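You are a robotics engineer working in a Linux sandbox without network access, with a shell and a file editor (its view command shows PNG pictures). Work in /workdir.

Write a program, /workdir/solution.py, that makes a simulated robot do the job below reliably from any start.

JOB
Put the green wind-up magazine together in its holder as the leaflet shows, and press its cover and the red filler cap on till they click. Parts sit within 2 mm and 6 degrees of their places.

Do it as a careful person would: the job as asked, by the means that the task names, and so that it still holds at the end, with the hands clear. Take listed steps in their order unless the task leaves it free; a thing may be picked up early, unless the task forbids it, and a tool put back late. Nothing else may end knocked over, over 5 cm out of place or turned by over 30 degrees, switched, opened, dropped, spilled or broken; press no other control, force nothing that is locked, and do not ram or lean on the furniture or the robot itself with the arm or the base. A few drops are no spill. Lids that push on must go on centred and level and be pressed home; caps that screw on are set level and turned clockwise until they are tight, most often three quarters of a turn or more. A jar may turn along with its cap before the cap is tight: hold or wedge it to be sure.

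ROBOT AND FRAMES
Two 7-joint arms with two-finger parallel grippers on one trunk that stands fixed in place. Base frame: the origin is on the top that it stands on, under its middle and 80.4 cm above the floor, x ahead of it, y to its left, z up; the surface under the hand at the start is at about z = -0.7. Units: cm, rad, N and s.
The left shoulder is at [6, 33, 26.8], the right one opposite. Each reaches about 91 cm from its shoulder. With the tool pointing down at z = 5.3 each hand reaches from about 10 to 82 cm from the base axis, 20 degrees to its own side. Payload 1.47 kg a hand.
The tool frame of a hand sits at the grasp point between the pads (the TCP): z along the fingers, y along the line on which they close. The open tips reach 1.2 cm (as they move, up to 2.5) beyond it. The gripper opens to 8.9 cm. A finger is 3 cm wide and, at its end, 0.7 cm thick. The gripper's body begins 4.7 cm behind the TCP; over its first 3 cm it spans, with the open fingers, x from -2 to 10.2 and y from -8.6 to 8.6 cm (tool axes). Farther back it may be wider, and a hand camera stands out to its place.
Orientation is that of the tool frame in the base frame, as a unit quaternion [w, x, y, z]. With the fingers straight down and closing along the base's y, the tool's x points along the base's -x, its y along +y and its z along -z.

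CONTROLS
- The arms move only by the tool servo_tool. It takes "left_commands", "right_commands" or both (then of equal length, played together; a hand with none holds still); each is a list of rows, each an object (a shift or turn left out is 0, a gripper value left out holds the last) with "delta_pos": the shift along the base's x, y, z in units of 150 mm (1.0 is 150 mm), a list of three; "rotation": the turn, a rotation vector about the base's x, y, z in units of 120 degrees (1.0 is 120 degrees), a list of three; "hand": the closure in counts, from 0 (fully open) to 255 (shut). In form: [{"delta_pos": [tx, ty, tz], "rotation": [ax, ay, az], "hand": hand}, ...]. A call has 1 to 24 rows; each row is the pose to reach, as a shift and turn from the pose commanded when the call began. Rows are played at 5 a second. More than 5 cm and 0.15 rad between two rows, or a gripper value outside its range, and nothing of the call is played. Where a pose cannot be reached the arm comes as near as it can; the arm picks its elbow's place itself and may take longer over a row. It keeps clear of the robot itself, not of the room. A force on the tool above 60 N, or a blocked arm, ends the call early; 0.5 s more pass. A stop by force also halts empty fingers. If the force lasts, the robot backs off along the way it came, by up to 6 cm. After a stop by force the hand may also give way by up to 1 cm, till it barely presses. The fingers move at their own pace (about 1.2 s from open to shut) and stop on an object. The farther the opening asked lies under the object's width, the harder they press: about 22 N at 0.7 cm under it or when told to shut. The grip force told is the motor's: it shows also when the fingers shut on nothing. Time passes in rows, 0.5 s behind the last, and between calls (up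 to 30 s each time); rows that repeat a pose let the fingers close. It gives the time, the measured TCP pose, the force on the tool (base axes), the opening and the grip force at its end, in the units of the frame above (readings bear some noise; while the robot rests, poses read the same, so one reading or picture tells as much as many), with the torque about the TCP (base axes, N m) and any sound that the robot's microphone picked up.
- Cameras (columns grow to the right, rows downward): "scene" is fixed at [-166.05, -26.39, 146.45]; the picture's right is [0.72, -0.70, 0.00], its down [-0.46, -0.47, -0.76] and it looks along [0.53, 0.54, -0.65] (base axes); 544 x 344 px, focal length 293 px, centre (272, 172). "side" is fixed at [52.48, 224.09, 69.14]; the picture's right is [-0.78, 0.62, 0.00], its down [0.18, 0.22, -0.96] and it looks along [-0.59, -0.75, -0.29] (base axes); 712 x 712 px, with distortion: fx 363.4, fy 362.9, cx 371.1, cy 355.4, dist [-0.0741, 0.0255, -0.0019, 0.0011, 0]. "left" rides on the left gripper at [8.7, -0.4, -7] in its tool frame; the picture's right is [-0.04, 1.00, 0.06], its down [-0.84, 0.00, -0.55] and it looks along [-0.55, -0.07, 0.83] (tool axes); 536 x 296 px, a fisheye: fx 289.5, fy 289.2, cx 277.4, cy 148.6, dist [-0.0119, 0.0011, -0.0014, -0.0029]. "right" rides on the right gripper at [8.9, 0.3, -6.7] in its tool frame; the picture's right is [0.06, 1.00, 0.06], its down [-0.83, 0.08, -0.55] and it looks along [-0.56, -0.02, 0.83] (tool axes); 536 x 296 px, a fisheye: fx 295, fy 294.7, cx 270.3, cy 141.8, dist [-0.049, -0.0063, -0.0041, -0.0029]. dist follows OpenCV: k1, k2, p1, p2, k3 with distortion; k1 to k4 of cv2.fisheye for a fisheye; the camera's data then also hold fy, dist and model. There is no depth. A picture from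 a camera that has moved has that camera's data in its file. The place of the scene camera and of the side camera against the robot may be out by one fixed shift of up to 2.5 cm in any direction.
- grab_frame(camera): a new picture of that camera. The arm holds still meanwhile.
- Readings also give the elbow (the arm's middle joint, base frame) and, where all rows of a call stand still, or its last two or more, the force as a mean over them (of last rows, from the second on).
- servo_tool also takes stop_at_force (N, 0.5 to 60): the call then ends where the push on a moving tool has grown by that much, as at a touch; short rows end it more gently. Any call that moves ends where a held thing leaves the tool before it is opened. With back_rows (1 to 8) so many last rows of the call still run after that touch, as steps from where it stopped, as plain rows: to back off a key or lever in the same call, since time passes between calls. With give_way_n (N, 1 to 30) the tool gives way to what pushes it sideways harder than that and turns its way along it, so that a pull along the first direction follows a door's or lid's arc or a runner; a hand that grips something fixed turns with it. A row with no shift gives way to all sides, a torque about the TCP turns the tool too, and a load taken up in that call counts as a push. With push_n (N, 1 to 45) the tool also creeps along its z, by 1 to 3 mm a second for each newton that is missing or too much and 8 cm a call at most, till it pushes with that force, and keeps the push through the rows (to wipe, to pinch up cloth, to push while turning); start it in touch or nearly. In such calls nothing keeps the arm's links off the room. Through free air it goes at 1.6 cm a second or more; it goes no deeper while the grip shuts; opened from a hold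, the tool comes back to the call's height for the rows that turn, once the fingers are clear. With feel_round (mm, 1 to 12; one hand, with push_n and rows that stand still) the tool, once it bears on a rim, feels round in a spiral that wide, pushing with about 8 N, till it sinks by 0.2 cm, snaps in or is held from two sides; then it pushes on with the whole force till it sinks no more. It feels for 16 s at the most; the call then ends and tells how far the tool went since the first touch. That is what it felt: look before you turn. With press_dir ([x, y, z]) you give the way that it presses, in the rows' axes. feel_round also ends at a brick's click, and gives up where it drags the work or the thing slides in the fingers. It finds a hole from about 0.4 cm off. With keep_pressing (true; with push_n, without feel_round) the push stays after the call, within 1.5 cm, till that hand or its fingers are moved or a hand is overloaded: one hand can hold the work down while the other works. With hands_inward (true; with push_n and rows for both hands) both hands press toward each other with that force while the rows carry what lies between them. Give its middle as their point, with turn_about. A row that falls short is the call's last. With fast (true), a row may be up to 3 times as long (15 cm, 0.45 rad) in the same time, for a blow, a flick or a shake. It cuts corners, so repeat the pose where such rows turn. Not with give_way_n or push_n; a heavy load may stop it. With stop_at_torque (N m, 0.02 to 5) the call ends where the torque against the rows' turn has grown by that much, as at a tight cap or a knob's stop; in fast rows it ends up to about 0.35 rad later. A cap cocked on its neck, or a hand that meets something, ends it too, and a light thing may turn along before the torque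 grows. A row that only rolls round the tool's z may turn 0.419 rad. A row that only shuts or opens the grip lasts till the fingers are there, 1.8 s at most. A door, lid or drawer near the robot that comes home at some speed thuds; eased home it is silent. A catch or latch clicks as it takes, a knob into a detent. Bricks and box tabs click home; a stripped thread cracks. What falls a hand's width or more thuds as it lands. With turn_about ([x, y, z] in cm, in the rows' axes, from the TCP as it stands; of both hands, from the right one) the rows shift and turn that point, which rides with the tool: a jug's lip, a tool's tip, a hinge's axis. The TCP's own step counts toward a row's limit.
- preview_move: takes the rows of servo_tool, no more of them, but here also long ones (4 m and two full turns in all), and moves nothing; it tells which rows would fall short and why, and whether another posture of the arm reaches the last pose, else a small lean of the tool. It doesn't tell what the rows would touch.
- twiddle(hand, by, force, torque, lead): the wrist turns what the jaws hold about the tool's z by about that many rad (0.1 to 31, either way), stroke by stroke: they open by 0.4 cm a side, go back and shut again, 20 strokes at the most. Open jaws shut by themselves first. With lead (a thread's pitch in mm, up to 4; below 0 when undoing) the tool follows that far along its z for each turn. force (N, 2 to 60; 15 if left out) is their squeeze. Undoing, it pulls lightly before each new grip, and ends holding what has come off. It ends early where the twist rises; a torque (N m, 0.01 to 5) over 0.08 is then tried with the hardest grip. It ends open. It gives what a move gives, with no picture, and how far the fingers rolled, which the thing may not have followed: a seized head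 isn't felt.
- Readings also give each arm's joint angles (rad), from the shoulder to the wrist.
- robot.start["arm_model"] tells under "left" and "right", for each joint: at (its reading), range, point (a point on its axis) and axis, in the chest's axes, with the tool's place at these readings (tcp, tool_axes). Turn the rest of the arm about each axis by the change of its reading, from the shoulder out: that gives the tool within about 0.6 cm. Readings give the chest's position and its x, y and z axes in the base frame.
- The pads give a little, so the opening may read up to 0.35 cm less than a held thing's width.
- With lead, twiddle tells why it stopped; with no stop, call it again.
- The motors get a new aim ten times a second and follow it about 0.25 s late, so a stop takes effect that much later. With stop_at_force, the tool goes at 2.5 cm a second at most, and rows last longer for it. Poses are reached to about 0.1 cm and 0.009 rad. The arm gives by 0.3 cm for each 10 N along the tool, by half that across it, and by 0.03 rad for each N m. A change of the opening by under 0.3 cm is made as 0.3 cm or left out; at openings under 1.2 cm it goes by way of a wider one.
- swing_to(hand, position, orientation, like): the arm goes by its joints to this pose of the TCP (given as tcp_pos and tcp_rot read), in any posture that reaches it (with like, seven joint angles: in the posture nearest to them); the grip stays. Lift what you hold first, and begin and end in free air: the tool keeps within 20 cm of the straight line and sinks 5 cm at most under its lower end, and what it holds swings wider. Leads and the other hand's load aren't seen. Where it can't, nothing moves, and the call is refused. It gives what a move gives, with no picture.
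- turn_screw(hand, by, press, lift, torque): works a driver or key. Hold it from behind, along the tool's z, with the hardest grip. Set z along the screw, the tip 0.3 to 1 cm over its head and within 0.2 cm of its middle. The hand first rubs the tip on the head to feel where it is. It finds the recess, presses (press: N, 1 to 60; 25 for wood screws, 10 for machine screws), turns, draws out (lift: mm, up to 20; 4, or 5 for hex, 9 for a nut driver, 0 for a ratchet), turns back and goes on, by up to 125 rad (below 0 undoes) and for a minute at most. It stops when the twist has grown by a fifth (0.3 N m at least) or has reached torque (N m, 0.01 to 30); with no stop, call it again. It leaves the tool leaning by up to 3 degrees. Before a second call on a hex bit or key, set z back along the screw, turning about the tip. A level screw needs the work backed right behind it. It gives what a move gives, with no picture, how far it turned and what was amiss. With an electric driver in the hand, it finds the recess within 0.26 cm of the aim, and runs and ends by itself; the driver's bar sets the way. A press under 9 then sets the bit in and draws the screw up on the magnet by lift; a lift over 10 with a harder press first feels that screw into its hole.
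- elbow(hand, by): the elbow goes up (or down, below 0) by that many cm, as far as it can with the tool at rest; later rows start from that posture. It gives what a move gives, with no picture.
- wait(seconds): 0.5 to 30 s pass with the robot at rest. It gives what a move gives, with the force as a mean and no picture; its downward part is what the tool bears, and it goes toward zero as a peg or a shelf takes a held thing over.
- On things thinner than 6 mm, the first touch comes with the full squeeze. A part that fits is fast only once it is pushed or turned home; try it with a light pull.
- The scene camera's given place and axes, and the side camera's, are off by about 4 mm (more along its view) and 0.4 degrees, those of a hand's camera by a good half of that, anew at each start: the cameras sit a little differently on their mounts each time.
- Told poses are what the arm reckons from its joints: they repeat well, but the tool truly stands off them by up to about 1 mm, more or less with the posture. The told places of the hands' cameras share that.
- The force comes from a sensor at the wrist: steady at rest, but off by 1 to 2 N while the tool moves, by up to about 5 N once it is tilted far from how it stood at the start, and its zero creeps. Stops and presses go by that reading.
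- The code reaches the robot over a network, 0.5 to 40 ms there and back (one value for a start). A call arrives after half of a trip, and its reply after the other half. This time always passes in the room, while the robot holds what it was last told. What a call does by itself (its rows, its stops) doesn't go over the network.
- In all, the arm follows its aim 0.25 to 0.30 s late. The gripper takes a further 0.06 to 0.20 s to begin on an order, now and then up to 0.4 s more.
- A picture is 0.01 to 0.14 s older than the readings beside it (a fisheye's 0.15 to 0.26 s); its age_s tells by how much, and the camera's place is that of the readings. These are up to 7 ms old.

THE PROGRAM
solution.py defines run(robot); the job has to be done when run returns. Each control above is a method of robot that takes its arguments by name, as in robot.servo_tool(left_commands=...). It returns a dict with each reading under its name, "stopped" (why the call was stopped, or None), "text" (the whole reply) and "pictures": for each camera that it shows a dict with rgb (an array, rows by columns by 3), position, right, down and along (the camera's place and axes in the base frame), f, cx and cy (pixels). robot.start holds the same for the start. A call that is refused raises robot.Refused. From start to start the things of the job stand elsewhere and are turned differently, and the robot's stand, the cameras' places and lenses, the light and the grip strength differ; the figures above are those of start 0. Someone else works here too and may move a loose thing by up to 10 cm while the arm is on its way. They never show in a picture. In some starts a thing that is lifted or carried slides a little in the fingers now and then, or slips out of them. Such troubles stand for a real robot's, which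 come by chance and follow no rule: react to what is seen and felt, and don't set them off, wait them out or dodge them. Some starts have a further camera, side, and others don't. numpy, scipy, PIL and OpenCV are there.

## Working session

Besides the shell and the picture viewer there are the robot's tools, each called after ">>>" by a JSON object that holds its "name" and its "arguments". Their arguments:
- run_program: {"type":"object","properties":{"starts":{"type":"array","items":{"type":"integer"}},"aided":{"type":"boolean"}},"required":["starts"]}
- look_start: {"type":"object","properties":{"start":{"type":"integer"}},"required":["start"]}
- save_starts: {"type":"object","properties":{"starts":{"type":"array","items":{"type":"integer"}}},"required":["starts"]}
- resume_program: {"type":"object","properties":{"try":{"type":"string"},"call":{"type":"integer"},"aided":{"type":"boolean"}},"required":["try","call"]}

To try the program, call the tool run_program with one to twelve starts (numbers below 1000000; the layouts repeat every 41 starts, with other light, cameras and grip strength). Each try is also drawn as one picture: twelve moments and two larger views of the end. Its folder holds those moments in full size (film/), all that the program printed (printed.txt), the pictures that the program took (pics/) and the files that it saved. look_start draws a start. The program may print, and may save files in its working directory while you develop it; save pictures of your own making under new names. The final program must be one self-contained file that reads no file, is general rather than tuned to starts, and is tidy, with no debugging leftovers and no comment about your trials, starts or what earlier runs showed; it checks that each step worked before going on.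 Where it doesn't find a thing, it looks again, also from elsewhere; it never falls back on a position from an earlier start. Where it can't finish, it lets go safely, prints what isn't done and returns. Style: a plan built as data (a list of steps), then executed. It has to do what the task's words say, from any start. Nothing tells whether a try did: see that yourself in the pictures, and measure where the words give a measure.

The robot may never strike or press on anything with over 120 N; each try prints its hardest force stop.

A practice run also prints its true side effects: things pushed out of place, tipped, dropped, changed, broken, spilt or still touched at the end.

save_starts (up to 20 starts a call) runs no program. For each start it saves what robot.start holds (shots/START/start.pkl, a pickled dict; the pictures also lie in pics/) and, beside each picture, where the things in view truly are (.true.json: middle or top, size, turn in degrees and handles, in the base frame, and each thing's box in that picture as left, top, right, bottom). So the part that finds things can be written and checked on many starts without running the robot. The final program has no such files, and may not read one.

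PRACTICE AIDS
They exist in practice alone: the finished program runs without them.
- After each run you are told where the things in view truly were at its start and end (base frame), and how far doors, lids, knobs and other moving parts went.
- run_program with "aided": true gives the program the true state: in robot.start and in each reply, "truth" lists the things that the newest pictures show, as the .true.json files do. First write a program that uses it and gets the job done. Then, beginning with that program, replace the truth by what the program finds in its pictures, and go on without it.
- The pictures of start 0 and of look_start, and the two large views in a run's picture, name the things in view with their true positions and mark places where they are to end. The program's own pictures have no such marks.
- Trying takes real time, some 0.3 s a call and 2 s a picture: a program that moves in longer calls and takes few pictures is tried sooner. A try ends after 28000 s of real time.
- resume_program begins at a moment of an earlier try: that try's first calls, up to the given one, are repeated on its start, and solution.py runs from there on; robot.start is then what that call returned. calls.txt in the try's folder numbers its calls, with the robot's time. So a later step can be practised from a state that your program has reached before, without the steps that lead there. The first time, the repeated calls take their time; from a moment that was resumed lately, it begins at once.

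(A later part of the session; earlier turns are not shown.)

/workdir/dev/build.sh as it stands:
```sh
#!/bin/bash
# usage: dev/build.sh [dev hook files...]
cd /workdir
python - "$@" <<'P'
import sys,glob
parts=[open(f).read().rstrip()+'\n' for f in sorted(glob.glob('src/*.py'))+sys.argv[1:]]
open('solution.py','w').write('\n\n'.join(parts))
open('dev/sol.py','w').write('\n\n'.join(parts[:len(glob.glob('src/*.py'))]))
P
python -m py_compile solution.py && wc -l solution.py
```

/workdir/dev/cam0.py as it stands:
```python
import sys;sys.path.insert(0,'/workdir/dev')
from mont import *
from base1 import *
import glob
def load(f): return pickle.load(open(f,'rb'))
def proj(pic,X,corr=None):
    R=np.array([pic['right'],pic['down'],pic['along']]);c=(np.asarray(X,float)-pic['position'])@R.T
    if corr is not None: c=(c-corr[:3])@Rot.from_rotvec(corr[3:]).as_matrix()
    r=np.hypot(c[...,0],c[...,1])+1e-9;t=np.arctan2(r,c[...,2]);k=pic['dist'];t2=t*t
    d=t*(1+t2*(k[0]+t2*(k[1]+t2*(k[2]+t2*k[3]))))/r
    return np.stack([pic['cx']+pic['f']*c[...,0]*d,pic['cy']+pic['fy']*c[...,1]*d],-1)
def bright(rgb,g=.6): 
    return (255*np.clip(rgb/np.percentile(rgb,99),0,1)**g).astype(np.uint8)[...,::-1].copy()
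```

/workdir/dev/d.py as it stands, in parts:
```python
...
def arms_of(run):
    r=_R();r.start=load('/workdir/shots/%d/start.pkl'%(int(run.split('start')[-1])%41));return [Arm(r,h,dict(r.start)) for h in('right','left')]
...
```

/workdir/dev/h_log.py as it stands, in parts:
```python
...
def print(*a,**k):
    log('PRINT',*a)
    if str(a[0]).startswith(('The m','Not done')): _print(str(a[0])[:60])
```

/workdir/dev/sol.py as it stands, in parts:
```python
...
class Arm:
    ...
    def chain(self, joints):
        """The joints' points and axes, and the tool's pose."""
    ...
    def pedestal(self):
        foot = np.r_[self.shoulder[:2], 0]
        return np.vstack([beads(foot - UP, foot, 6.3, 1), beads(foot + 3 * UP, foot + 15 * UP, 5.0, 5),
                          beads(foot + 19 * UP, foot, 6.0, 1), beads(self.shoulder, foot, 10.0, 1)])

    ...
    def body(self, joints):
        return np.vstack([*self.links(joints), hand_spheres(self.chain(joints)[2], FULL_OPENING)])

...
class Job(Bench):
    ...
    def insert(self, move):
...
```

>>> {"name": "run_program", "arguments": {"starts": [1000,1001,1002,1003,1004,1005,1006,1007,1008,1009,1010,1011]}}

```text
start 1000: the program ran to its end; ended at 721 s after 460 calls; force stops 0; side effects: none; picture: runs/029_start1000/film.png
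truly, at the start (base frame, cm): winding wheel middle [13.3, -10.2, 0.5], turned -170.0 degrees; spring drum middle [22.9, 26.8, 0.5], turned -141.0 degrees; idler gear middle [15.7, 15.8, 0.5], turned -127.0 degrees; feed gear middle [40.5, 8.5, 0.5], turned -39.0 degrees; orange feed tube middle [33.8, -1.8, 0.5], turned 167.0 degrees; ballast weight middle [32.8, 10.3, 0.5], turned -41.0 degrees; green magazine cover middle [32.8, 28.9, 0.4], turned 58.0 degrees; red filler cap middle [36.5, -12.1, 0.4], turned -94.0 degrees; magazine leaflet middle [57.9, 10.6, 12.8], turned -87.0 degrees; green magazine shell middle [25.9, 6.7, 1.4], turned -86.0 degrees; pen pot middle [39.1, -27.9, 4.5], turned 60.0 degrees
truly, at the end (base frame, cm): winding wheel middle [25.4, 13.1, 1.6], turned -124.0 degrees; spring drum middle [25.6, 9.8, 1.6], turned 138.0 degrees; idler gear middle [24.8, 7.3, 1.6], turned -125.0 degrees; feed gear middle [26.0, 5.4, 1.6], turned -12.0 degrees; orange feed tube middle [27.8, 1.4, 1.6], turned -85.0 degrees; ballast weight middle [25.4, 1.7, 1.6], turned -86.0 degrees; green magazine cover middle [25.9, 6.7, 2.1], turned -86.0 degrees; red filler cap middle [26.0, 2.0, 3.2], turned -59.0 degrees
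The magazine is assembled.

start 1001: the program ran to its end; ended at 835 s after 520 calls; force stops 0; side effects: none; picture: runs/029_start1001/film.png
truly, at the start (base frame, cm): winding wheel middle [13.5, -2.2, 0.5], turned -101.0 degrees; spring drum middle [32.2, 28.3, 0.5], turned 66.0 degrees; idler gear middle [12.3, 18.9, 0.5], turned -50.0 degrees; feed gear middle [43.0, 28.2, 0.5], turned 149.0 degrees; orange feed tube middle [38.1, 6.0, 0.5], turned 120.0 degrees; ballast weight middle [24.6, -13.6, 0.6], turned 160.0 degrees; green magazine cover middle [34.9, -11.5, 0.4], turned 72.0 degrees; magazine leaflet middle [54.6, -3.2, 13.6], turned -95.0 degrees; yellow pellet bottle middle [37.7, 18.5, 6.6], turned 80.0 degrees; pen pot middle [54.4, 40.2, 4.7], turned -46.0 degrees; green magazine shell middle [25.1, 3.0, 1.6], turned -96.0 degrees
truly, at the end (base frame, cm): winding wheel middle [25.9, 10.2, 1.8], turned -78.0 degrees; spring drum middle [25.5, 6.5, 1.8], turned 75.0 degrees; orange feed tube middle [26.3, -3.1, 1.8], turned -96.0 degrees; ballast weight middle [23.7, -2.4, 1.8], turned 84.0 degrees; green magazine cover middle [25.1, 3.0, 2.4], turned -96.0 degrees; red filler cap middle [24.4, -2.2, 3.6], turned 109.0 degrees
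The magazine is assembled.

start 1002: the program ran to its end; ended at 768 s after 489 calls; force stops 0; side effects: none; picture: runs/029_start1002/film.png
truly, at the start (base frame, cm): winding wheel middle [33.0, -13.9, 0.0], turned -159.0 degrees; spring drum middle [37.8, -15.2, 0.0], turned -45.0 degrees; idler gear middle [14.1, 7.4, 0.0], turned -80.0 degrees; feed gear middle [37.6, 4.0, 0.0], turned 112.0 degrees; orange feed tube middle [46.5, 14.2, 0.0], turned 54.0 degrees; ballast weight middle [39.1, 38.3, 0.0], turned -144.0 degrees; green magazine cover middle [11.6, -9.8, -0.1], turned -68.0 degrees; red filler cap middle [9.8, 11.1, -0.1], turned -111.0 degrees; magazine leaflet middle [60.8, 9.7, 11.9], turned -85.0 degrees; brass thumb nut middle [31.3, -36.4, 4.1], turned -84.0 degrees; black crank middle [32.5, -43.9, 4.7], turned -84.0 degrees; green magazine shell middle [27.1, 7.3, 0.9], turned -84.0 degrees; grey loader cover middle [32.4, -42.7, 3.0], turned -84.0 degrees; pen pot middle [49.2, 57.3, 4.2], turned 132.0 degrees; blue loader body middle [32.4, -43.3, 2.5], turned -84.0 degrees; loader leaflet middle [67.4, -39.1, 11.9], turned -84.0 degrees
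truly, at the end (base frame, cm): winding wheel middle [26.3, 14.2, 1.2], turned -124.0 degrees; spring drum middle [26.7, 10.7, 1.2], turned -69.0 degrees; orange feed tube middle [29.4, 1.8, 1.2], turned -84.0 degrees; ballast weight middle [26.8, 1.9, 1.2], turned 96.0 degrees; green magazine cover middle [27.1, 7.3, 1.7], turned -84.0 degrees; red filler cap middle [27.4, 2.3, 2.9], turned -135.0 degrees
Trying to seat the ballast weight: the ballast weight is not where it was seen.
The magazine is assembled.

start 1003: the program ran to its end; ended at 641 s after 418 calls; force stops 0; side effects: none; picture: runs/029_start1003/film.png
truly, at the start (base frame, cm): winding wheel middle [20.2, 23.4, 0.4], turned -25.0 degrees; spring drum middle [8.8, -2.8, 0.4], turned -138.0 degrees; idler gear middle [16.4, 6.0, 0.4], turned 144.0 degrees; feed gear middle [15.0, -17.2, 0.4], turned -91.0 degrees; orange feed tube middle [29.4, -19.3, 0.4], turned -25.0 degrees; ballast weight middle [19.0, -0.9, 0.4], turned -69.0 degrees; green magazine cover middle [40.8, 0.8, 0.2], turned -129.0 degrees; red filler cap middle [23.7, 29.2, 0.2], turned -160.0 degrees; yellow pellet bottle middle [44.5, 40.1, 6.3], turned 122.0 degrees; green magazine shell middle [27.9, 7.0, 1.4], turned -93.0 degrees; magazine leaflet middle [61.0, 7.3, 13.2], turned -90.0 degrees; brass thumb nut middle [25.4, -38.0, 4.8], turned -93.0 degrees; wooden roof middle [18.6, 47.0, 1.3], turned -3.0 degrees
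truly, at the end (base frame, cm): winding wheel middle [28.3, 14.4, 1.6], turned 45.0 degrees; spring drum middle [28.1, 10.6, 1.6], turned -18.0 degrees; idler gear middle [26.8, 7.8, 1.6], turned 127.0 degrees; feed gear middle [15.0, -17.2, 0.4], turned -91.0 degrees; orange feed tube middle [29.4, -19.3, 0.4], turned -25.0 degrees; ballast weight middle [19.0, -0.9, 0.4], turned -69.0 degrees; green magazine cover middle [40.8, 0.8, 0.2], turned -129.0 degrees; red filler cap middle [23.7, 29.2, 0.2], turned -160.0 degrees
Trying to seat the winding wheel: there is no way to the winding wheel.
Trying to seat the idler gear: the idler gear is not where it was seen.
Trying to seat the feed gear: there is no way to the feed gear.
Trying to seat the feed gear: there is no way to the feed gear.
Trying to seat the feed gear: there is no way to the feed gear.
Trying to seat the feed gear: there is no way to the feed gear.
Trying to seat the feed gear: there is no way to the feed gear.
Trying to seat the feed gear: there is no way to the feed gear.
Trying to seat the feed gear: there is no way to the feed gear.
Trying to seat the feed gear: there is no way to the feed gear.
Trying to seat the feed gear: there is no way to the feed gear.
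Trying to seat the feed gear: there is no way to the feed gear.
Not done: seat the feed gear; seat the orange feed tube; seat the ballast weight; lay the cover on; press the cover till it clicks; set the filler cap in; press the filler cap till it clicks.

start 1004: the program ran to its end; ended at 937 s after 566 calls; force stops 0; side effects: none; picture: runs/029_start1004/film.png
truly, at the start (base frame, cm): winding wheel middle [33.2, 58.7, 0.4], turned -100.0 degrees; spring drum middle [18.9, 44.2, 0.4], turned -68.0 degrees; idler gear middle [17.9, 27.1, 0.4], turned 121.0 degrees; feed gear middle [26.1, 51.0, 0.4], turned -8.0 degrees; orange feed tube middle [45.3, 15.5, 0.4], turned -66.0 degrees; ballast weight middle [37.8, 49.4, 0.4], turned -89.0 degrees; green magazine cover middle [47.7, 56.7, 0.3], turned 98.0 degrees; red filler cap middle [20.7, 21.8, 0.3], turned -71.0 degrees; wooden roof middle [21.5, 73.6, 1.8], turned -7.0 degrees; black clamp nut middle [3.7, 88.4, 0.7], turned -86.0 degrees; brass thumb nut middle [28.5, -11.1, 4.5], turned -94.0 degrees; black clamp nut middle [6.0, 95.4, 0.7], turned -85.0 degrees; target rail middle [24.6, 87.5, 0.2], turned -20.0 degrees; loader leaflet middle [63.5, -20.7, 14.2], turned -94.0 degrees; black crank middle [28.3, -19.2, 5.1], turned -94.0 degrees; grey loader cover middle [28.4, -18.0, 3.3], turned -94.0 degrees
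truly, at the end (base frame, cm): spring drum middle [32.7, 37.2, 1.6], turned -147.0 degrees; orange feed tube middle [33.8, 27.3, 1.6], turned -94.0 degrees; ballast weight middle [31.1, 27.9, 1.6], turned -94.0 degrees; green magazine cover middle [32.4, 33.6, 2.1], turned -94.0 degrees; red filler cap middle [31.8, 28.2, 3.3], turned 166.0 degrees
Trying to lay the cover on: the green magazine cover does not sit in its place.
The magazine is assembled.

start 1005: the program ran to its end; ended at 776 s after 478 calls; force stops 0; side effects: none; picture: runs/029_start1005/film.png
truly, at the start (base frame, cm): winding wheel middle [21.2, 2.6, 0.3], turned 164.0 degrees; spring drum middle [17.0, 10.0, 0.3], turned -51.0 degrees; idler gear middle [47.0, 1.9, 0.3], turned 87.0 degrees; feed gear middle [50.6, 8.6, 0.3], turned -5.0 degrees; orange feed tube middle [35.8, 23.9, 0.3], turned -47.0 degrees; ballast weight middle [29.8, 23.1, 0.3], turned -89.0 degrees; green magazine cover middle [40.6, -3.4, 0.2], turned -93.0 degrees; red filler cap middle [44.4, 29.7, 0.2], turned 12.0 degrees; magazine leaflet middle [66.2, 2.6, 14.1], turned -93.0 degrees; pen pot middle [36.8, -28.2, 4.6], turned -10.0 degrees; green magazine shell middle [30.0, 2.0, 1.3], turned -93.0 degrees; brass thumb nut middle [27.2, -47.0, 4.7], turned -93.0 degrees
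truly, at the end (base frame, cm): winding wheel middle [30.3, 9.6, 1.6], turned 176.0 degrees; spring drum middle [30.1, 5.7, 1.6], turned -42.0 degrees; feed gear middle [29.8, 0.7, 1.6], turned 80.0 degrees; orange feed tube middle [31.5, -4.2, 1.6], turned -93.0 degrees; ballast weight middle [28.8, -3.6, 1.6], turned -93.0 degrees; green magazine cover middle [29.9, 2.0, 2.2], turned -93.0 degrees; red filler cap middle [29.4, -3.4, 3.4], turned -36.0 degrees
Trying to seat the idler gear: there is no way to carry the idler gear.
The magazine is assembled.

start 1006: the program ran to its end; ended at 824 s after 499 calls; force stops 0; side effects: none; picture: runs/029_start1006/film.png
truly, at the start (base frame, cm): winding wheel middle [12.8, 25.6, 0.4], turned -62.0 degrees; spring drum middle [15.9, 2.7, 0.4], turned 38.0 degrees; idler gear middle [28.0, -11.9, 0.4], turned -138.0 degrees; feed gear middle [28.5, -19.3, 0.4], turned -95.0 degrees; orange feed tube middle [30.5, 27.8, 0.4], turned -40.0 degrees; ballast weight middle [45.9, 7.5, 0.4], turned -61.0 degrees; green magazine cover middle [36.4, 7.9, 0.3], turned -96.0 degrees; red filler cap middle [17.4, -8.4, 0.3], turned -174.0 degrees; magazine leaflet middle [64.5, 1.8, 12.7], turned -87.0 degrees; green magazine shell middle [27.0, 3.0, 1.4], turned -86.0 degrees; wooden roof middle [13.5, 47.9, 1.5], turned 6.0 degrees
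truly, at the end (base frame, cm): winding wheel middle [26.5, 10.2, 1.6], turned 168.0 degrees; spring drum middle [26.8, 6.5, 1.6], turned 26.0 degrees; idler gear middle [25.8, 3.7, 1.6], turned -134.0 degrees; feed gear middle [27.1, 1.6, 1.6], turned -60.0 degrees; orange feed tube middle [29.2, -3.0, 1.6], turned -86.0 degrees; ballast weight middle [26.5, -2.7, 1.6], turned -86.0 degrees; green magazine cover middle [27.0, 3.0, 2.2], turned -86.0 degrees; red filler cap middle [27.2, -2.3, 3.5], turned 175.0 degrees
Trying to seat the ballast weight: the ballast weight is not where it was seen.
The magazine is assembled.

start 1007: the program ran to its end; ended at 826 s after 501 calls; force stops 0; side effects: none; picture: runs/029_start1007/film.png
truly, at the start (base frame, cm): winding wheel middle [38.6, -1.4, 0.8], turned -82.0 degrees; spring drum middle [41.5, 16.2, 0.8], turned 152.0 degrees; idler gear middle [16.9, 26.1, 0.8], turned 17.0 degrees; feed gear middle [28.9, -23.0, 0.8], turned -105.0 degrees; orange feed tube middle [41.6, 30.4, 0.8], turned -41.0 degrees; ballast weight middle [22.9, 27.8, 0.8], turned 87.0 degrees; green magazine cover middle [13.9, 6.4, 0.7], turned -88.0 degrees; red filler cap middle [41.2, 24.6, 0.7], turned 96.0 degrees; green magazine shell middle [26.3, 8.2, 1.9], turned -89.0 degrees; yellow pellet bottle middle [40.0, -16.4, 7.0], turned 99.0 degrees; magazine leaflet middle [64.3, 3.2, 14.9], turned -90.0 degrees; wooden roof middle [8.5, 49.2, 2.0], turned -6.0 degrees; target rail middle [12.9, 69.0, 0.6], turned -14.0 degrees
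truly, at the end (base frame, cm): winding wheel middle [26.2, 15.9, 2.2], turned -37.0 degrees; spring drum middle [26.2, 12.0, 2.2], turned 136.0 degrees; orange feed tube middle [28.3, 1.9, 2.2], turned -89.0 degrees; ballast weight middle [25.5, 2.3, 2.2], turned 91.0 degrees; green magazine cover middle [26.3, 8.2, 2.8], turned -89.0 degrees; red filler cap middle [26.2, 2.6, 4.1], turned 52.0 degrees
Trying to seat the idler gear: there is no way to carry the idler gear.
The magazine is assembled.

start 1008: the program ran to its end; ended at 1145 s after 688 calls; force stops 0; side effects: none; picture: runs/029_start1008/film.png
truly, at the start (base frame, cm): winding wheel middle [33.7, 2.7, 0.3], turned -102.0 degrees; spring drum middle [16.9, 19.8, 0.3], turned -84.0 degrees; idler gear middle [26.2, 13.5, 0.3], turned 155.0 degrees; feed gear middle [33.0, 16.4, 0.3], turned -150.0 degrees; orange feed tube middle [32.9, -8.8, 0.3], turned 63.0 degrees; ballast weight middle [21.4, 33.4, 0.3], turned -7.0 degrees; green magazine cover middle [23.4, -16.2, 0.2], turned -88.0 degrees; red filler cap middle [6.5, 6.4, 0.2], turned 32.0 degrees; magazine leaflet middle [48.3, 10.4, 12.4], turned -88.0 degrees; green magazine shell middle [20.4, 7.9, 1.3], turned -85.0 degrees; yellow pellet bottle middle [48.8, 45.9, 6.0], turned -133.0 degrees; brass thumb nut middle [24.4, -39.7, 4.7], turned -85.0 degrees; pen pot middle [29.6, 48.9, 4.1], turned -15.0 degrees; loader leaflet middle [57.4, -42.7, 12.4], turned -85.0 degrees
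truly, at the end (base frame, cm): spring drum middle [20.1, 11.0, 1.5], turned 12.0 degrees; orange feed tube middle [22.5, 2.6, 1.5], turned -85.0 degrees; ballast weight middle [20.1, 2.7, 1.5], turned -84.0 degrees; green magazine cover middle [20.4, 7.8, 2.1], turned -85.0 degrees; red filler cap middle [20.7, 3.1, 3.4], turned -52.0 degrees
Trying to seat the ballast weight: the fingers could not close on the ballast weight.
Trying to seat the ballast weight: the fingers could not close on the ballast weight.
Trying to seat the ballast weight: the fingers could not close on the ballast weight.
Trying to seat the ballast weight: the fingers could not close on the ballast weight.
Trying to seat the ballast weight: the ballast weight is not where it was seen.
Trying to seat the ballast weight: the fingers could not close on the ballast weight.
Trying to seat the ballast weight: the ballast weight was not found.
The magazine is assembled.

start 1009: the program ran to its end; ended at 754 s after 471 calls; force stops 0; side effects: none; picture: runs/029_start1009/film.png
truly, at the start (base frame, cm): winding wheel middle [24.3, 22.0, 0.7], turned 180.0 degrees; spring drum middle [39.8, 17.5, 0.7], turned 28.0 degrees; idler gear middle [31.6, 35.8, 0.7], turned -11.0 degrees; feed gear middle [23.6, 26.4, 0.7], turned 84.0 degrees; orange feed tube middle [41.6, 13.1, 0.7], turned -171.0 degrees; ballast weight middle [11.3, 8.6, 0.8], turned -121.0 degrees; green magazine cover middle [40.9, -0.9, 0.6], turned -73.0 degrees; red filler cap middle [23.8, 1.9, 0.6], turned -159.0 degrees; magazine leaflet middle [60.1, 9.4, 12.8], turned -80.0 degrees; yellow pellet bottle middle [68.4, 43.0, 7.0], turned 19.0 degrees; green magazine shell middle [30.0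, 9.7, 1.7], turned -87.0 degrees; wooden roof middle [11.8, 49.0, 2.1], turned -4.0 degrees
truly, at the end (base frame, cm): winding wheel middle [29.7, 16.6, 1.9], turned 168.0 degrees; spring drum middle [29.9, 13.1, 1.9], turned 19.0 degrees; idler gear middle [28.9, 10.4, 1.9], turned -144.0 degrees; feed gear middle [30.1, 8.4, 1.9], turned 80.0 degrees; orange feed tube middle [32.0, 4.0, 1.9], turned -87.0 degrees; ballast weight middle [29.5, 4.4, 1.9], turned -87.0 degrees; green magazine cover middle [30.0, 9.7, 2.5], turned -87.0 degrees; red filler cap middle [30.0, 4.7, 3.6], turned 114.0 degrees
Trying to seat the winding wheel: the winding wheel is not in the fingers.
The magazine is assembled.

start 1010: the program ran to its end; ended at 733 s after 443 calls; force stops 0; side effects: none; picture: runs/029_start1010/film.png
truly, at the start (base frame, cm): winding wheel middle [24.2, 8.4, 0.6], turned 67.0 degrees; spring drum middle [53.4, 14.7, 0.6], turned 172.0 degrees; idler gear middle [52.4, 41.6, 0.6], turned -70.0 degrees; feed gear middle [55.1, 30.2, 0.6], turned 75.0 degrees; orange feed tube middle [46.5, 30.0, 0.6], turned 168.0 degrees; ballast weight middle [48.0, -6.4, 0.6], turned 6.0 degrees; green magazine cover middle [43.1, 15.3, 0.4], turned -97.0 degrees; red filler cap middle [32.4, 34.7, 0.4], turned 35.0 degrees; green magazine shell middle [33.5, 14.2, 1.7], turned -94.0 degrees; magazine leaflet middle [70.7, 15.2, 12.9], turned -97.0 degrees; pen pot middle [33.6, -14.7, 4.8], turned -44.0 degrees; wooden roof middle [21.5, 58.5, 1.7], turned 9.0 degrees
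truly, at the end (base frame, cm): spring drum middle [33.6, 17.9, 2.0], turned -146.0 degrees; feed gear middle [33.3, 12.8, 2.0], turned 140.0 degrees; orange feed tube middle [34.8, 7.9, 2.0], turned -94.0 degrees; ballast weight middle [32.1, 8.5, 2.0], turned 86.0 degrees; green magazine cover middle [33.4, 14.3, 2.6], turned -94.0 degrees; red filler cap middle [32.8, 8.8, 4.1], turned -118.0 degrees
Trying to set the filler cap in: the red filler cap is not where it was seen.
The magazine is assembled.

start 1011: the program ran to its end; ended at 962 s after 575 calls; force stops 0; side effects: none; picture: runs/029_start1011/film.png
truly, at the start (base frame, cm): winding wheel middle [33.6, -12.7, 0.1], turned 139.0 degrees; spring drum middle [1.5, 10.6, 0.1], turned -173.0 degrees; idler gear middle [17.0, 24.3, 0.1], turned -5.0 degrees; feed gear middle [-2.7, -8.6, 0.1], turned 69.0 degrees; orange feed tube middle [25.4, -0.2, 0.1], turned 136.0 degrees; ballast weight middle [35.8, -23.1, 0.1], turned 60.0 degrees; green magazine cover middle [5.8, -17.2, 0.0], turned 140.0 degrees; red filler cap middle [16.4, 13.5, 0.0], turned -15.0 degrees; magazine leaflet middle [41.5, 16.2, 12.3], turned -56.0 degrees; brass thumb nut middle [41.7, -38.1, 4.2], turned -51.0 degrees; yellow pellet bottle middle [50.1, -25.2, 5.7], turned -38.0 degrees; black crank middle [46.6, -43.7, 4.8], turned -51.0 degrees; grey loader cover middle [45.9, -42.8, 3.0], turned -51.0 degrees; brass thumb nut middle [49.6, -47.9, 4.2], turned -51.0 degrees; blue loader body middle [46.3, -43.2, 2.6], turned -51.0 degrees; pen pot middle [22.7, -31.8, 3.9], turned -100.0 degrees
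truly, at the end (base frame, cm): winding wheel middle [11.2, 1.0, 1.3], turned 175.0 degrees; spring drum middle [13.3, -1.8, 1.3], turned 137.0 degrees; orange feed tube middle [20.2, -7.7, 1.3], turned -52.0 degrees; ballast weight middle [18.1, -9.0, 1.3], turned -51.0 degrees; green magazine cover middle [15.4, -4.4, 1.8], turned -52.0 degrees; red filler cap middle [18.4, -8.4, 3.0], turned -36.0 degrees
Trying to lay the cover on: there is no way to carry the green magazine cover.
The magazine is assembled.
```

```bash
cd /workdir; ls runs/029_start1003 | head; wc -l runs/029_start1003/calls.txt; tail -42 runs/029_start1003/calls.txt | cut -c1-170; ls runs/029_start1003/pics | tail -4
```

```text
calls.txt
film
film.png
pics
printed.txt
solution.py
400 runs/029_start1003/calls.txt
359 583.4 s preview_move
360 585.1 s swing_to
361 586.8 s swing_to
362 588.4 s swing_to
363 589.9 s swing_to
364 591.8 s servo_tool
365 592.8 s wait
366 592.8 s grab_frame
367 596.1 s servo_tool
368 597.1 s swing_to
369 597.1 s preview_move
370 598.2 s swing_to
371 600.2 s servo_tool
372 601.2 s wait
373 601.2 s grab_frame
374 604.4 s servo_tool
375 606.0 s swing_to
376 607.6 s swing_to
377 609.4 s swing_to
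378 610.6 s swing_to
379 610.6 s preview_move
380 612.4 s swing_to
381 614.0 s swing_to
382 615.5 s swing_to
383 616.9 s swing_to
384 619.1 s servo_tool
385 620.1 s wait
386 620.1 s grab_frame
387 623.4 s servo_tool
388 624.4 s swing_to
389 624.5 s preview_move
390 625.5 s swing_to
391 627.5 s servo_tool
392 628.5 s wait
393 628.5 s grab_frame
394 631.8 s servo_tool
395 632.9 s swing_to
396 632.9 s preview_move
397 635.2 s swing_to
398 637.8 s swing_to
399 639.5 s swing_to
400 640.9 s swing_to
446_left.json
446_left.png
455_left.json
455_left.png
```

View /workdir/runs/029_start1003/film.png

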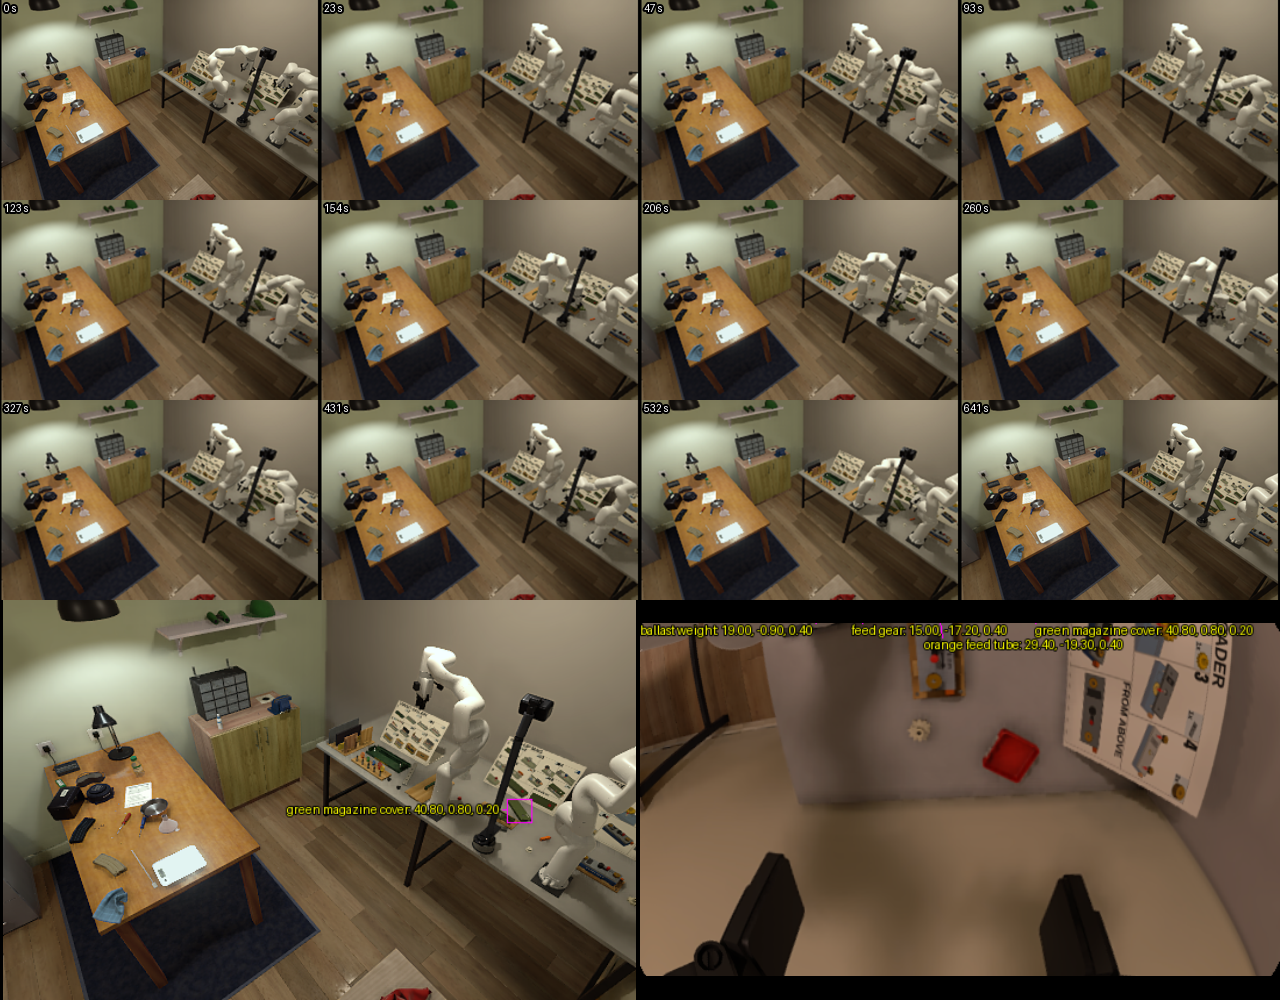

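```bash
cd /workdir && dev/build.sh dev/h_log.py
```

```text
2065 solution.py
```

>>> {"name": "run_program", "arguments": {"starts": [1003,1005,1007,1008,1010,1011], "aided": true}}

```text
start 1003: the program ran to its end; ended at 630 s after 414 calls; force stops 0; side effects: none; picture: runs/030_start1003/film.png
truly, at the start (base frame, cm): winding wheel middle [20.2, 23.4, 0.4], turned -25.0 degrees; spring drum middle [8.8, -2.8, 0.4], turned -138.0 degrees; idler gear middle [16.4, 6.0, 0.4], turned 144.0 degrees; feed gear middle [15.0, -17.2, 0.4], turned -91.0 degrees; orange feed tube middle [29.4, -19.3, 0.4], turned -25.0 degrees; ballast weight middle [19.0, -0.9, 0.4], turned -69.0 degrees; green magazine cover middle [40.8, 0.8, 0.2], turned -129.0 degrees; red filler cap middle [23.7, 29.2, 0.2], turned -160.0 degrees; yellow pellet bottle middle [44.5, 40.1, 6.3], turned 122.0 degrees; green magazine shell middle [27.9, 7.0, 1.4], turned -93.0 degrees; magazine leaflet middle [61.0, 7.3, 13.2], turned -90.0 degrees; brass thumb nut middle [25.4, -38.0, 4.8], turned -93.0 degrees; wooden roof middle [18.6, 47.0, 1.3], turned -3.0 degrees
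truly, at the end (base frame, cm): winding wheel middle [28.3, 14.4, 1.6], turned -134.0 degrees; spring drum middle [28.1, 10.6, 1.6], turned -18.0 degrees; idler gear middle [26.8, 7.8, 1.6], turned 127.0 degrees; feed gear middle [15.0, -17.2, 0.4], turned -91.0 degrees; orange feed tube middle [29.4, -19.3, 0.4], turned -25.0 degrees; ballast weight middle [19.0, -0.9, 0.4], turned -69.0 degrees; green magazine cover middle [40.8, 0.8, 0.2], turned -129.0 degrees; red filler cap middle [23.7, 29.2, 0.2], turned -160.0 degrees
Not done: seat the feed gear; seat the orange feed tube; sea

start 1005: the program ran to its end; ended at 764 s after 477 calls; force stops 0; side effects: none; picture: runs/030_start1005/film.png
truly, at the start (base frame, cm): winding wheel middle [21.2, 2.6, 0.3], turned 164.0 degrees; spring drum middle [17.0, 10.0, 0.3], turned -51.0 degrees; idler gear middle [47.0, 1.9, 0.3], turned 87.0 degrees; feed gear middle [50.6, 8.6, 0.3], turned -5.0 degrees; orange feed tube middle [35.8, 23.9, 0.3], turned -47.0 degrees; ballast weight middle [29.8, 23.1, 0.3], turned -89.0 degrees; green magazine cover middle [40.6, -3.4, 0.2], turned -93.0 degrees; red filler cap middle [44.4, 29.7, 0.2], turned 12.0 degrees; magazine leaflet middle [66.2, 2.6, 14.1], turned -93.0 degrees; pen pot middle [36.8, -28.2, 4.6], turned -10.0 degrees; green magazine shell middle [30.0, 2.0, 1.3], turned -93.0 degrees; brass thumb nut middle [27.2, -47.0, 4.7], turned -93.0 degrees
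truly, at the end (base frame, cm): winding wheel middle [30.3, 9.6, 1.6], turned 175.0 degrees; spring drum middle [30.2, 5.7, 1.6], turned -44.0 degrees; feed gear middle [29.9, 0.7, 1.6], turned 89.0 degrees; orange feed tube middle [31.5, -4.2, 1.6], turned -93.0 degrees; ballast weight middle [28.8, -3.6, 1.6], turned -93.0 degrees; green magazine cover middle [30.0, 2.1, 2.2], turned -93.0 degrees; red filler cap middle [29.5, -3.4, 3.4], turned -37.0 degrees
The magazine is assembled.

start 1007: the program ran to its end; ended at 752 s after 470 calls; force stops 0; side effects: none; picture: runs/030_start1007/film.png
truly, at the start (base frame, cm): winding wheel middle [38.6, -1.4, 0.8], turned -82.0 degrees; spring drum middle [41.5, 16.2, 0.8], turned 152.0 degrees; idler gear middle [16.9, 26.1, 0.8], turned 17.0 degrees; feed gear middle [28.9, -23.0, 0.8], turned -105.0 degrees; orange feed tube middle [41.6, 30.4, 0.8], turned -41.0 degrees; ballast weight middle [22.9, 27.8, 0.8], turned 87.0 degrees; green magazine cover middle [13.9, 6.4, 0.7], turned -88.0 degrees; red filler cap middle [41.2, 24.6, 0.7], turned 96.0 degrees; green magazine shell middle [26.3, 8.2, 1.9], turned -89.0 degrees; yellow pellet bottle middle [40.0, -16.4, 7.0], turned 99.0 degrees; magazine leaflet middle [64.3, 3.2, 14.9], turned -90.0 degrees; wooden roof middle [8.5, 49.2, 2.0], turned -6.0 degrees; target rail middle [12.9, 69.0, 0.6], turned -14.0 degrees
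truly, at the end (base frame, cm): winding wheel middle [26.1, 15.9, 2.2], turned -127.0 degrees; spring drum middle [26.2, 12.0, 2.2], turned 167.0 degrees; orange feed tube middle [28.3, 1.9, 2.2], turned -88.0 degrees; ballast weight middle [25.5, 2.3, 2.2], turned 91.0 degrees; green magazine cover middle [26.3, 8.2, 2.8], turned -89.0 degrees; red filler cap middle [26.2, 2.6, 4.1], turned 51.0 degrees
The magazine is assembled.

start 1008: the program ran to its end; ended at 1129 s after 678 calls; force stops 0; side effects: none; picture: runs/030_start1008/film.png
truly, at the start (base frame, cm): winding wheel middle [33.7, 2.7, 0.3], turned -102.0 degrees; spring drum middle [16.9, 19.8, 0.3], turned -84.0 degrees; idler gear middle [26.2, 13.5, 0.3], turned 155.0 degrees; feed gear middle [33.0, 16.4, 0.3], turned -150.0 degrees; orange feed tube middle [32.9, -8.8, 0.3], turned 63.0 degrees; ballast weight middle [21.4, 33.4, 0.3], turned -7.0 degrees; green magazine cover middle [23.4, -16.2, 0.2], turned -88.0 degrees; red filler cap middle [6.5, 6.4, 0.2], turned 32.0 degrees; magazine leaflet middle [48.3, 10.4, 12.4], turned -88.0 degrees; green magazine shell middle [20.4, 7.9, 1.3], turned -85.0 degrees; yellow pellet bottle middle [48.8, 45.9, 6.0], turned -133.0 degrees; brass thumb nut middle [24.4, -39.7, 4.7], turned -85.0 degrees; pen pot middle [29.6, 48.9, 4.1], turned -15.0 degrees; loader leaflet middle [57.4, -42.7, 12.4], turned -85.0 degrees
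truly, at the end (base frame, cm): spring drum middle [20.1, 11.0, 1.5], turned 114.0 degrees; orange feed tube middle [22.5, 2.6, 1.5], turned -85.0 degrees; ballast weight middle [20.1, 2.7, 1.5], turned -85.0 degrees; green magazine cover middle [20.4, 7.8, 2.1], turned -85.0 degrees; red filler cap middle [20.7, 3.1, 3.4], turned -52.0 degrees
The magazine is assembled.

start 1010: the program ran to its end; ended at 717 s after 429 calls; force stops 0; side effects: none; picture: runs/030_start1010/film.png
truly, at the start (base frame, cm): winding wheel middle [24.2, 8.4, 0.6], turned 67.0 degrees; spring drum middle [53.4, 14.7, 0.6], turned 172.0 degrees; idler gear middle [52.4, 41.6, 0.6], turned -70.0 degrees; feed gear middle [55.1, 30.2, 0.6], turned 75.0 degrees; orange feed tube middle [46.5, 30.0, 0.6], turned 168.0 degrees; ballast weight middle [48.0, -6.4, 0.6], turned 6.0 degrees; green magazine cover middle [43.1, 15.3, 0.4], turned -97.0 degrees; red filler cap middle [32.4, 34.7, 0.4], turned 35.0 degrees; green magazine shell middle [33.5, 14.2, 1.7], turned -94.0 degrees; magazine leaflet middle [70.7, 15.2, 12.9], turned -97.0 degrees; pen pot middle [33.6, -14.7, 4.8], turned -44.0 degrees; wooden roof middle [21.5, 58.5, 1.7], turned 9.0 degrees
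truly, at the end (base frame, cm): spring drum middle [33.6, 17.9, 2.0], turned -44.0 degrees; feed gear middle [33.3, 12.8, 2.0], turned 138.0 degrees; orange feed tube middle [34.8, 7.8, 2.0], turned -94.0 degrees; ballast weight middle [32.1, 8.5, 2.0], turned 86.0 degrees; green magazine cover middle [33.4, 14.2, 2.6], turned -94.0 degrees; red filler cap middle [32.8, 8.7, 4.1], turned -14.0 degrees
The magazine is assembled.

start 1011: the program ran to its end; ended at 1101 s after 647 calls; force stops 0; side effects: none; picture: runs/030_start1011/film.png
truly, at the start (base frame, cm): winding wheel middle [33.6, -12.7, 0.1], turned 139.0 degrees; spring drum middle [1.5, 10.6, 0.1], turned -173.0 degrees; idler gear middle [17.0, 24.3, 0.1], turned -5.0 degrees; feed gear middle [-2.7, -8.6, 0.1], turned 69.0 degrees; orange feed tube middle [25.4, -0.2, 0.1], turned 136.0 degrees; ballast weight middle [35.8, -23.1, 0.1], turned 60.0 degrees; green magazine cover middle [5.8, -17.2, 0.0], turned 140.0 degrees; red filler cap middle [16.4, 13.5, 0.0], turned -15.0 degrees; magazine leaflet middle [41.5, 16.2, 12.3], turned -56.0 degrees; brass thumb nut middle [41.7, -38.1, 4.2], turned -51.0 degrees; yellow pellet bottle middle [50.1, -25.2, 5.7], turned -38.0 degrees; black crank middle [46.6, -43.7, 4.8], turned -51.0 degrees; grey loader cover middle [45.9, -42.8, 3.0], turned -51.0 degrees; brass thumb nut middle [49.6, -47.9, 4.2], turned -51.0 degrees; blue loader body middle [46.3, -43.2, 2.6], turned -51.0 degrees; pen pot middle [22.7, -31.8, 3.9], turned -100.0 degrees
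truly, at the end (base frame, cm): winding wheel middle [11.2, 0.9, 1.3], turned 174.0 degrees; spring drum middle [13.3, -1.8, 1.3], turned 132.0 degrees; orange feed tube middle [20.2, -7.8, 1.3], turned -52.0 degrees; ballast weight middle [18.1, -8.9, 1.3], turned -51.0 degrees; green magazine cover middle [15.4, -4.4, 1.8], turned -51.0 degrees; red filler cap middle [18.4, -8.4, 3.0], turned -36.0 degrees
The magazine is assembled.
```

```bash
cd /workdir && python dev/rep.py 030 | cut -c1-260; sed -n '/===== seat the feed gear/,$p' runs/030_start1003/log.txt | grep -E "^(best_move|route|REFUSED|PRINT)|preview" | sed -E 's/ \([0-9.]+s\)//; s/PRINT.*/!/; s/best_move feed gear/mv/' | cut -c1-120 | head -24; grep -m2 "preview" runs/030_start1003/log.txt | cut -c1-700
```

```text
1003(L19) calls 395 t 630.0 cpu 65 MB 251 relays 3 ref 19 | re is no way to wheel.x2 slide0.40 re is no way to feed .x10 Not done: seat feed ; seat tub
1005(L21) calls 477 t 764.2 cpu 47 MB 242 relays 1 ref 0 | re is no way to carry idler . The magazine is assembled.
1007(L23) calls 466 t 751.6 cpu 44 MB 255 relays 1 ref 4 | The magazine is assembled.
1008(L24) calls 677 t 1129.2 cpu 119 MB 253 relays 7 ref 1 | idler+0.37 feed is not where it was seen. fingers could not close on ballast .x4 ballast is not where it was seen. no hand has room to take ballast . ballast was not found. The magazine is assembled.
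1010(L26) calls 429 t 716.5 cpu 53 MB 256 relays 1 ref 0 | idler -0.04,0.18,0.03 on+0.36 on+0.49 on+0.51 on -0.01,0.18,0.02 yaw 0 The magazine is assembled.
1011(L27) calls 647 t 1101.1 cpu 135 MB 258 relays 4 ref 0 | slide0.30 weight+0.36 slide0.40 SLIPx2 cover is not in fingers.x2 re is no way to carry cover. slide0.35 on -0.17,0.02,0.06 yaw 1 The magazine is assembled.
mv left seat=True room 2.1 pitch 0.00 
REFUSED swing_to it found no way there; nothing moved
REFUSED swing_to it found no way there; nothing moved
REFUSED swing_to it found no way there; nothing moved
  #306 preview {'left hand would fall short': 'row 4 (row 4: the arm would meet the other arm; short by 1.1 cm and 0.0 r
!
mv left seat=True room 1.3 pitch 0.00 
route left [ 15. -17.  12.] room 1.3 n2
REFUSED swing_to it found no way there; nothing moved
  #314 preview {'left hand would fall short': 'row 2 (row 2: the arm would meet the other arm; short by 1.1 cm and 0.052
!
mv left seat=True room 1.2 pitch 0.00 
route left [ 15. -17.  12.] room 1.2 n4
REFUSED swing_to it found no way there; nothing moved
  #323 preview {'left hand would fall short': 'row 5 (row 5: the arm would meet the other arm; short by 1.2 cm and 0.105
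!
mv left seat=True room 1.2 pitch 0.00 
route left [ 15. -17.  12.] room 1.2 n2
REFUSED swing_to it found no way there; nothing moved
  #331 preview {'left hand would fall short': 'row 4 (row 4: the arm would meet the other arm; short by 0.5 cm and 0.035
!
mv left seat=True room 1.2 pitch 0.00 
route left [ 15. -17.  12.] room 1.2 n4
REFUSED swing_to it found no way there; nothing moved
  #190 preview {'right hand would fall short': 'row 2 (row 2: the arm would meet the other arm; short by 1.7 cm and 0.017 rad; no clear posture reaches the last pose from here; it does with the tool turned by [0.227, 0.122, 0.0] rad about the base axes)'}
  #201 preview {'right hand would fall short': 'row 3, 4 (row 3: the arm would meet the other arm; short by 1.1 cm and 0.07 rad; another posture of the arm reaches the last pose)'}
```

```bash
cd /workdir/dev && cat > t57.py <<'E'
from d import *
import d
for run in sys.argv[1:]:
    f=open(f'/workdir/runs/{run}/refused.p','rb');A=arms_of(run);seen=set()
    print(run,[a.shoulder for a in A])
    while True:
        try: k,r=pickle.load(f)
        except EOFError: break
        a,o=(A if k['hand']=='right' else A[::-1]);q=np.array(k['like']);qo=np.array(r[o.side+'_joint angles'])
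        key=tuple(q.round(1))
        if key in seen: continue
        seen.add(key)
        W=a.body(q);F=np.vstack([o.pedestal(),o.body(qo)])
        G=np.linalg.norm(W[:,None,:3]-F[None,:,:3],axis=2)-W[:,None,3]-F[None,:,3];i,j=np.unravel_index(G.argmin(),G.shape)
        print(a.side[0],np.round(k['position']),'gap %.1f'%G.min(),i,j,(W[i,:3]-o.shoulder).round(),W[i,3],'other q',qo[:4].round(1))
E
OMP_NUM_THREADS=1 python t57.py 030_start1003 030_start1007; python - <<'E'
import sys;sys.path.insert(0,'/workdir/dev')
from d import *
import glob
f=sorted(glob.glob('/workdir/runs/030_start1003/*.pkl'))[-1];r=load(f)['read'];A=arms_of('030_start1003')
for a in A: print(a.side,a.chain(np.array(r[a.side+'_joint angles']))[2].position,r[a.side+'_tcp_pos'])
print(A[0].model['point'][:4]-A[0].model['point'][0],A[0].model['axis'][:3])
E
```

```text
030_start1003 [array([  6.  , -32.99,  26.79]), array([ 6.  , 33.01, 26.79])]
r [20. 23. 12.] gap 2.4 31 7 [11. -4. -9.] 1.8 other q [-1.4 -0.4 -0.   1.4]
r [20. 21. 22.] gap 2.0 31 7 [  6. -12.   1.] 1.8 other q [-1.4 -0.4 -0.   1.4]
l [ 15. -17.  12.] gap 3.4 39 7 [ 3. 12. -9.] 1.8 other q [-0.6 -0.4 -0.   1.4]
l [ 15. -17.  12.] gap 3.2 31 7 [ 9.  9. -9.] 1.8 other q [-0.6 -0.4 -0.   1.4]
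l [ 15. -17.  12.] gap 2.5 39 7 [ 4. 11. -9.] 1.8 other q [-0.6 -0.4 -0.   1.4]
l [ 15. -17.  12.] gap 2.5 31 7 [ 4. 11. -9.] 1.8 other q [-0.6 -0.4 -0.   1.4]
l [ 15. -17.  12.] gap 2.4 39 7 [ 7.  9. -9.] 1.8 other q [-0.6 -0.4 -0.   1.4]
l [ 15. -17.  12.] gap 3.2 39 7 [ 9.  9. -9.] 1.8 other q [-0.6 -0.4 -0.   1.4]
l [ 15. -17.  12.] gap 2.4 31 7 [ 7.  9. -9.] 1.8 other q [-0.6 -0.4 -0.   1.4]
l [ 15. -17.  12.] gap 2.1 39 7 [ 5. 10. -9.] 1.8 other q [-0.6 -0.4 -0.   1.4]
l [ 15. -17.  12.] gap 2.1 31 7 [ 5. 10. -9.] 1.8 other q [-0.6 -0.4 -0.   1.4]
l [ 15. -17.  12.] gap 3.1 28 7 [10. 11. -2.] 2.2 other q [-0.6 -0.4 -0.   1.4]
030_start1007 [array([  6.  , -32.99,  26.81]), array([ 6.  , 33.01, 26.81])]
r [22. 26. 27.] gap 3.4 20 9 [11. -7. 13.] 2.3 other q [-1.4 -0.2 -0.1  1.2]
r [26. 26. 24.] gap 4.7 19 7 [15. -2.  7.] 2.3 other q [-1.4 -0.2 -0.1  1.2]
right [ 27.34 -47.6   56.07] [27.37, -47.58, 56.04]
left [ 19.45 -15.8   19.73] [19.47, -15.81, 19.74]
[[ 0.    0.    0.  ]
 [ 0.    0.    0.  ]
 [-2.85 -3.01 29.01]
 [ 1.72 -0.51 29.72]] [[ 0.    0.    1.  ]
 [-0.73  0.69  0.  ]
 [-0.1  -0.1   0.99]]
```

```bash
cd /workdir; for s in 1005 1011; do grep -B9 -A7 "no way to carry" runs/030_start$s/log.txt | grep -vE "pic |inhand" | sed -E 's/ F \[[^]]*\]//; s/ \([0-9.]+s\)//' | cut -c1-130; echo; done
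```

```text
support sight_part idler gear 0.52 true 0.04,0.07,0.08
  #206 t319.0 servo r [47.39, 2.88, 5.03] w 2.89 0.0 {'stop_at_force': 6} 
  #207 t322.6 servo r [47.33, 2.62, 3.07] w 2.89 0.0 {'stop_at_force': 3.5} 
lower pick 0.05 xy [0.037 0.013]
  #208 t324.1 servo r [47.33, 2.62, 3.06] w 1.48 24.5  
measure_grip [-0.025  0.005  0.055] w -0.01
  #211 t326.9 servo r [47.32, 2.59, 7.36] w 1.48 25.1  
route right [30.  6.  8.] room -inf n0
PRINT Trying to seat the idler gear: there is no way to carry the idler gear.
route right [44. 14.  7.] room 1.4 n2
  #212 t329.7 swing r [38.23, 4.83, 7.32] w 1.48 24.7  
  #213 t332.4 swing r [44.31, 14.4, 7.28] w 1.48 25.5  
  #214 t337.6 servo r [44.32, 14.5, 3.06] w 1.48 24.7 {'stop_at_force': 3.5} {'stopped': "stopped in row 23 (right hand): the forc
lower put_down -0.03 xy [0.053 0.069]
  #215 t339.1 servo r [44.26, 14.42, 3.06] w 2.89 0.1  
  #216 t340.9 servo r [44.28, 14.4, 7.24] w 2.89 0.1  

support sight_part green magazine cover 0.79 true -0.04,0.15,-0.06 yaw 0
  #498 t848.3 servo l [12.36, -16.38, 3.81] w 6.88 0.0 {'stop_at_force': 6} 
  #499 t851.9 servo l [12.36, -16.37, 1.84] w 6.88 0.1 {'stop_at_force': 3.5} 
lower pick 0.03 xy [ 0.016 -0.025]
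  #500 t853.6 servo l [12.35, -16.37, 1.84] w 5.52 26.9  
measure_grip [-0.021 -0.01   0.027] w 0.02
  #503 t856.2 servo l [12.35, -16.35, 5.81] w 5.52 27.2  
route left [ 8. -8.  6.] room -3.9 n1
PRINT Trying to lay the cover on: there is no way to carry the green magazine cover.
  #504 t857.6 swing l [18.2, -12.55, 5.74] w 5.52 26.5  
  #505 t858.9 swing l [28.47, -21.04, 5.76] w 5.52 26.6  
  #506 t863.9 servo l [28.53, -21.07, 1.83] w 5.52 26.6 {'stop_at_force': 3.5} {'stopped': "stopped in row 23 (left hand): the for
lower put_down -0.01 xy [ 0.029 -0.042]
  #507 t865.4 servo l [28.53, -21.07, 1.83] w 6.92 0.0  
  #508 t866.9 servo l [28.5, -21.02, 5.8] w 6.92 0.1  
  #509 t868.2 servo l [28.52, -21.02, 10.42] w 6.92 0.0  
```

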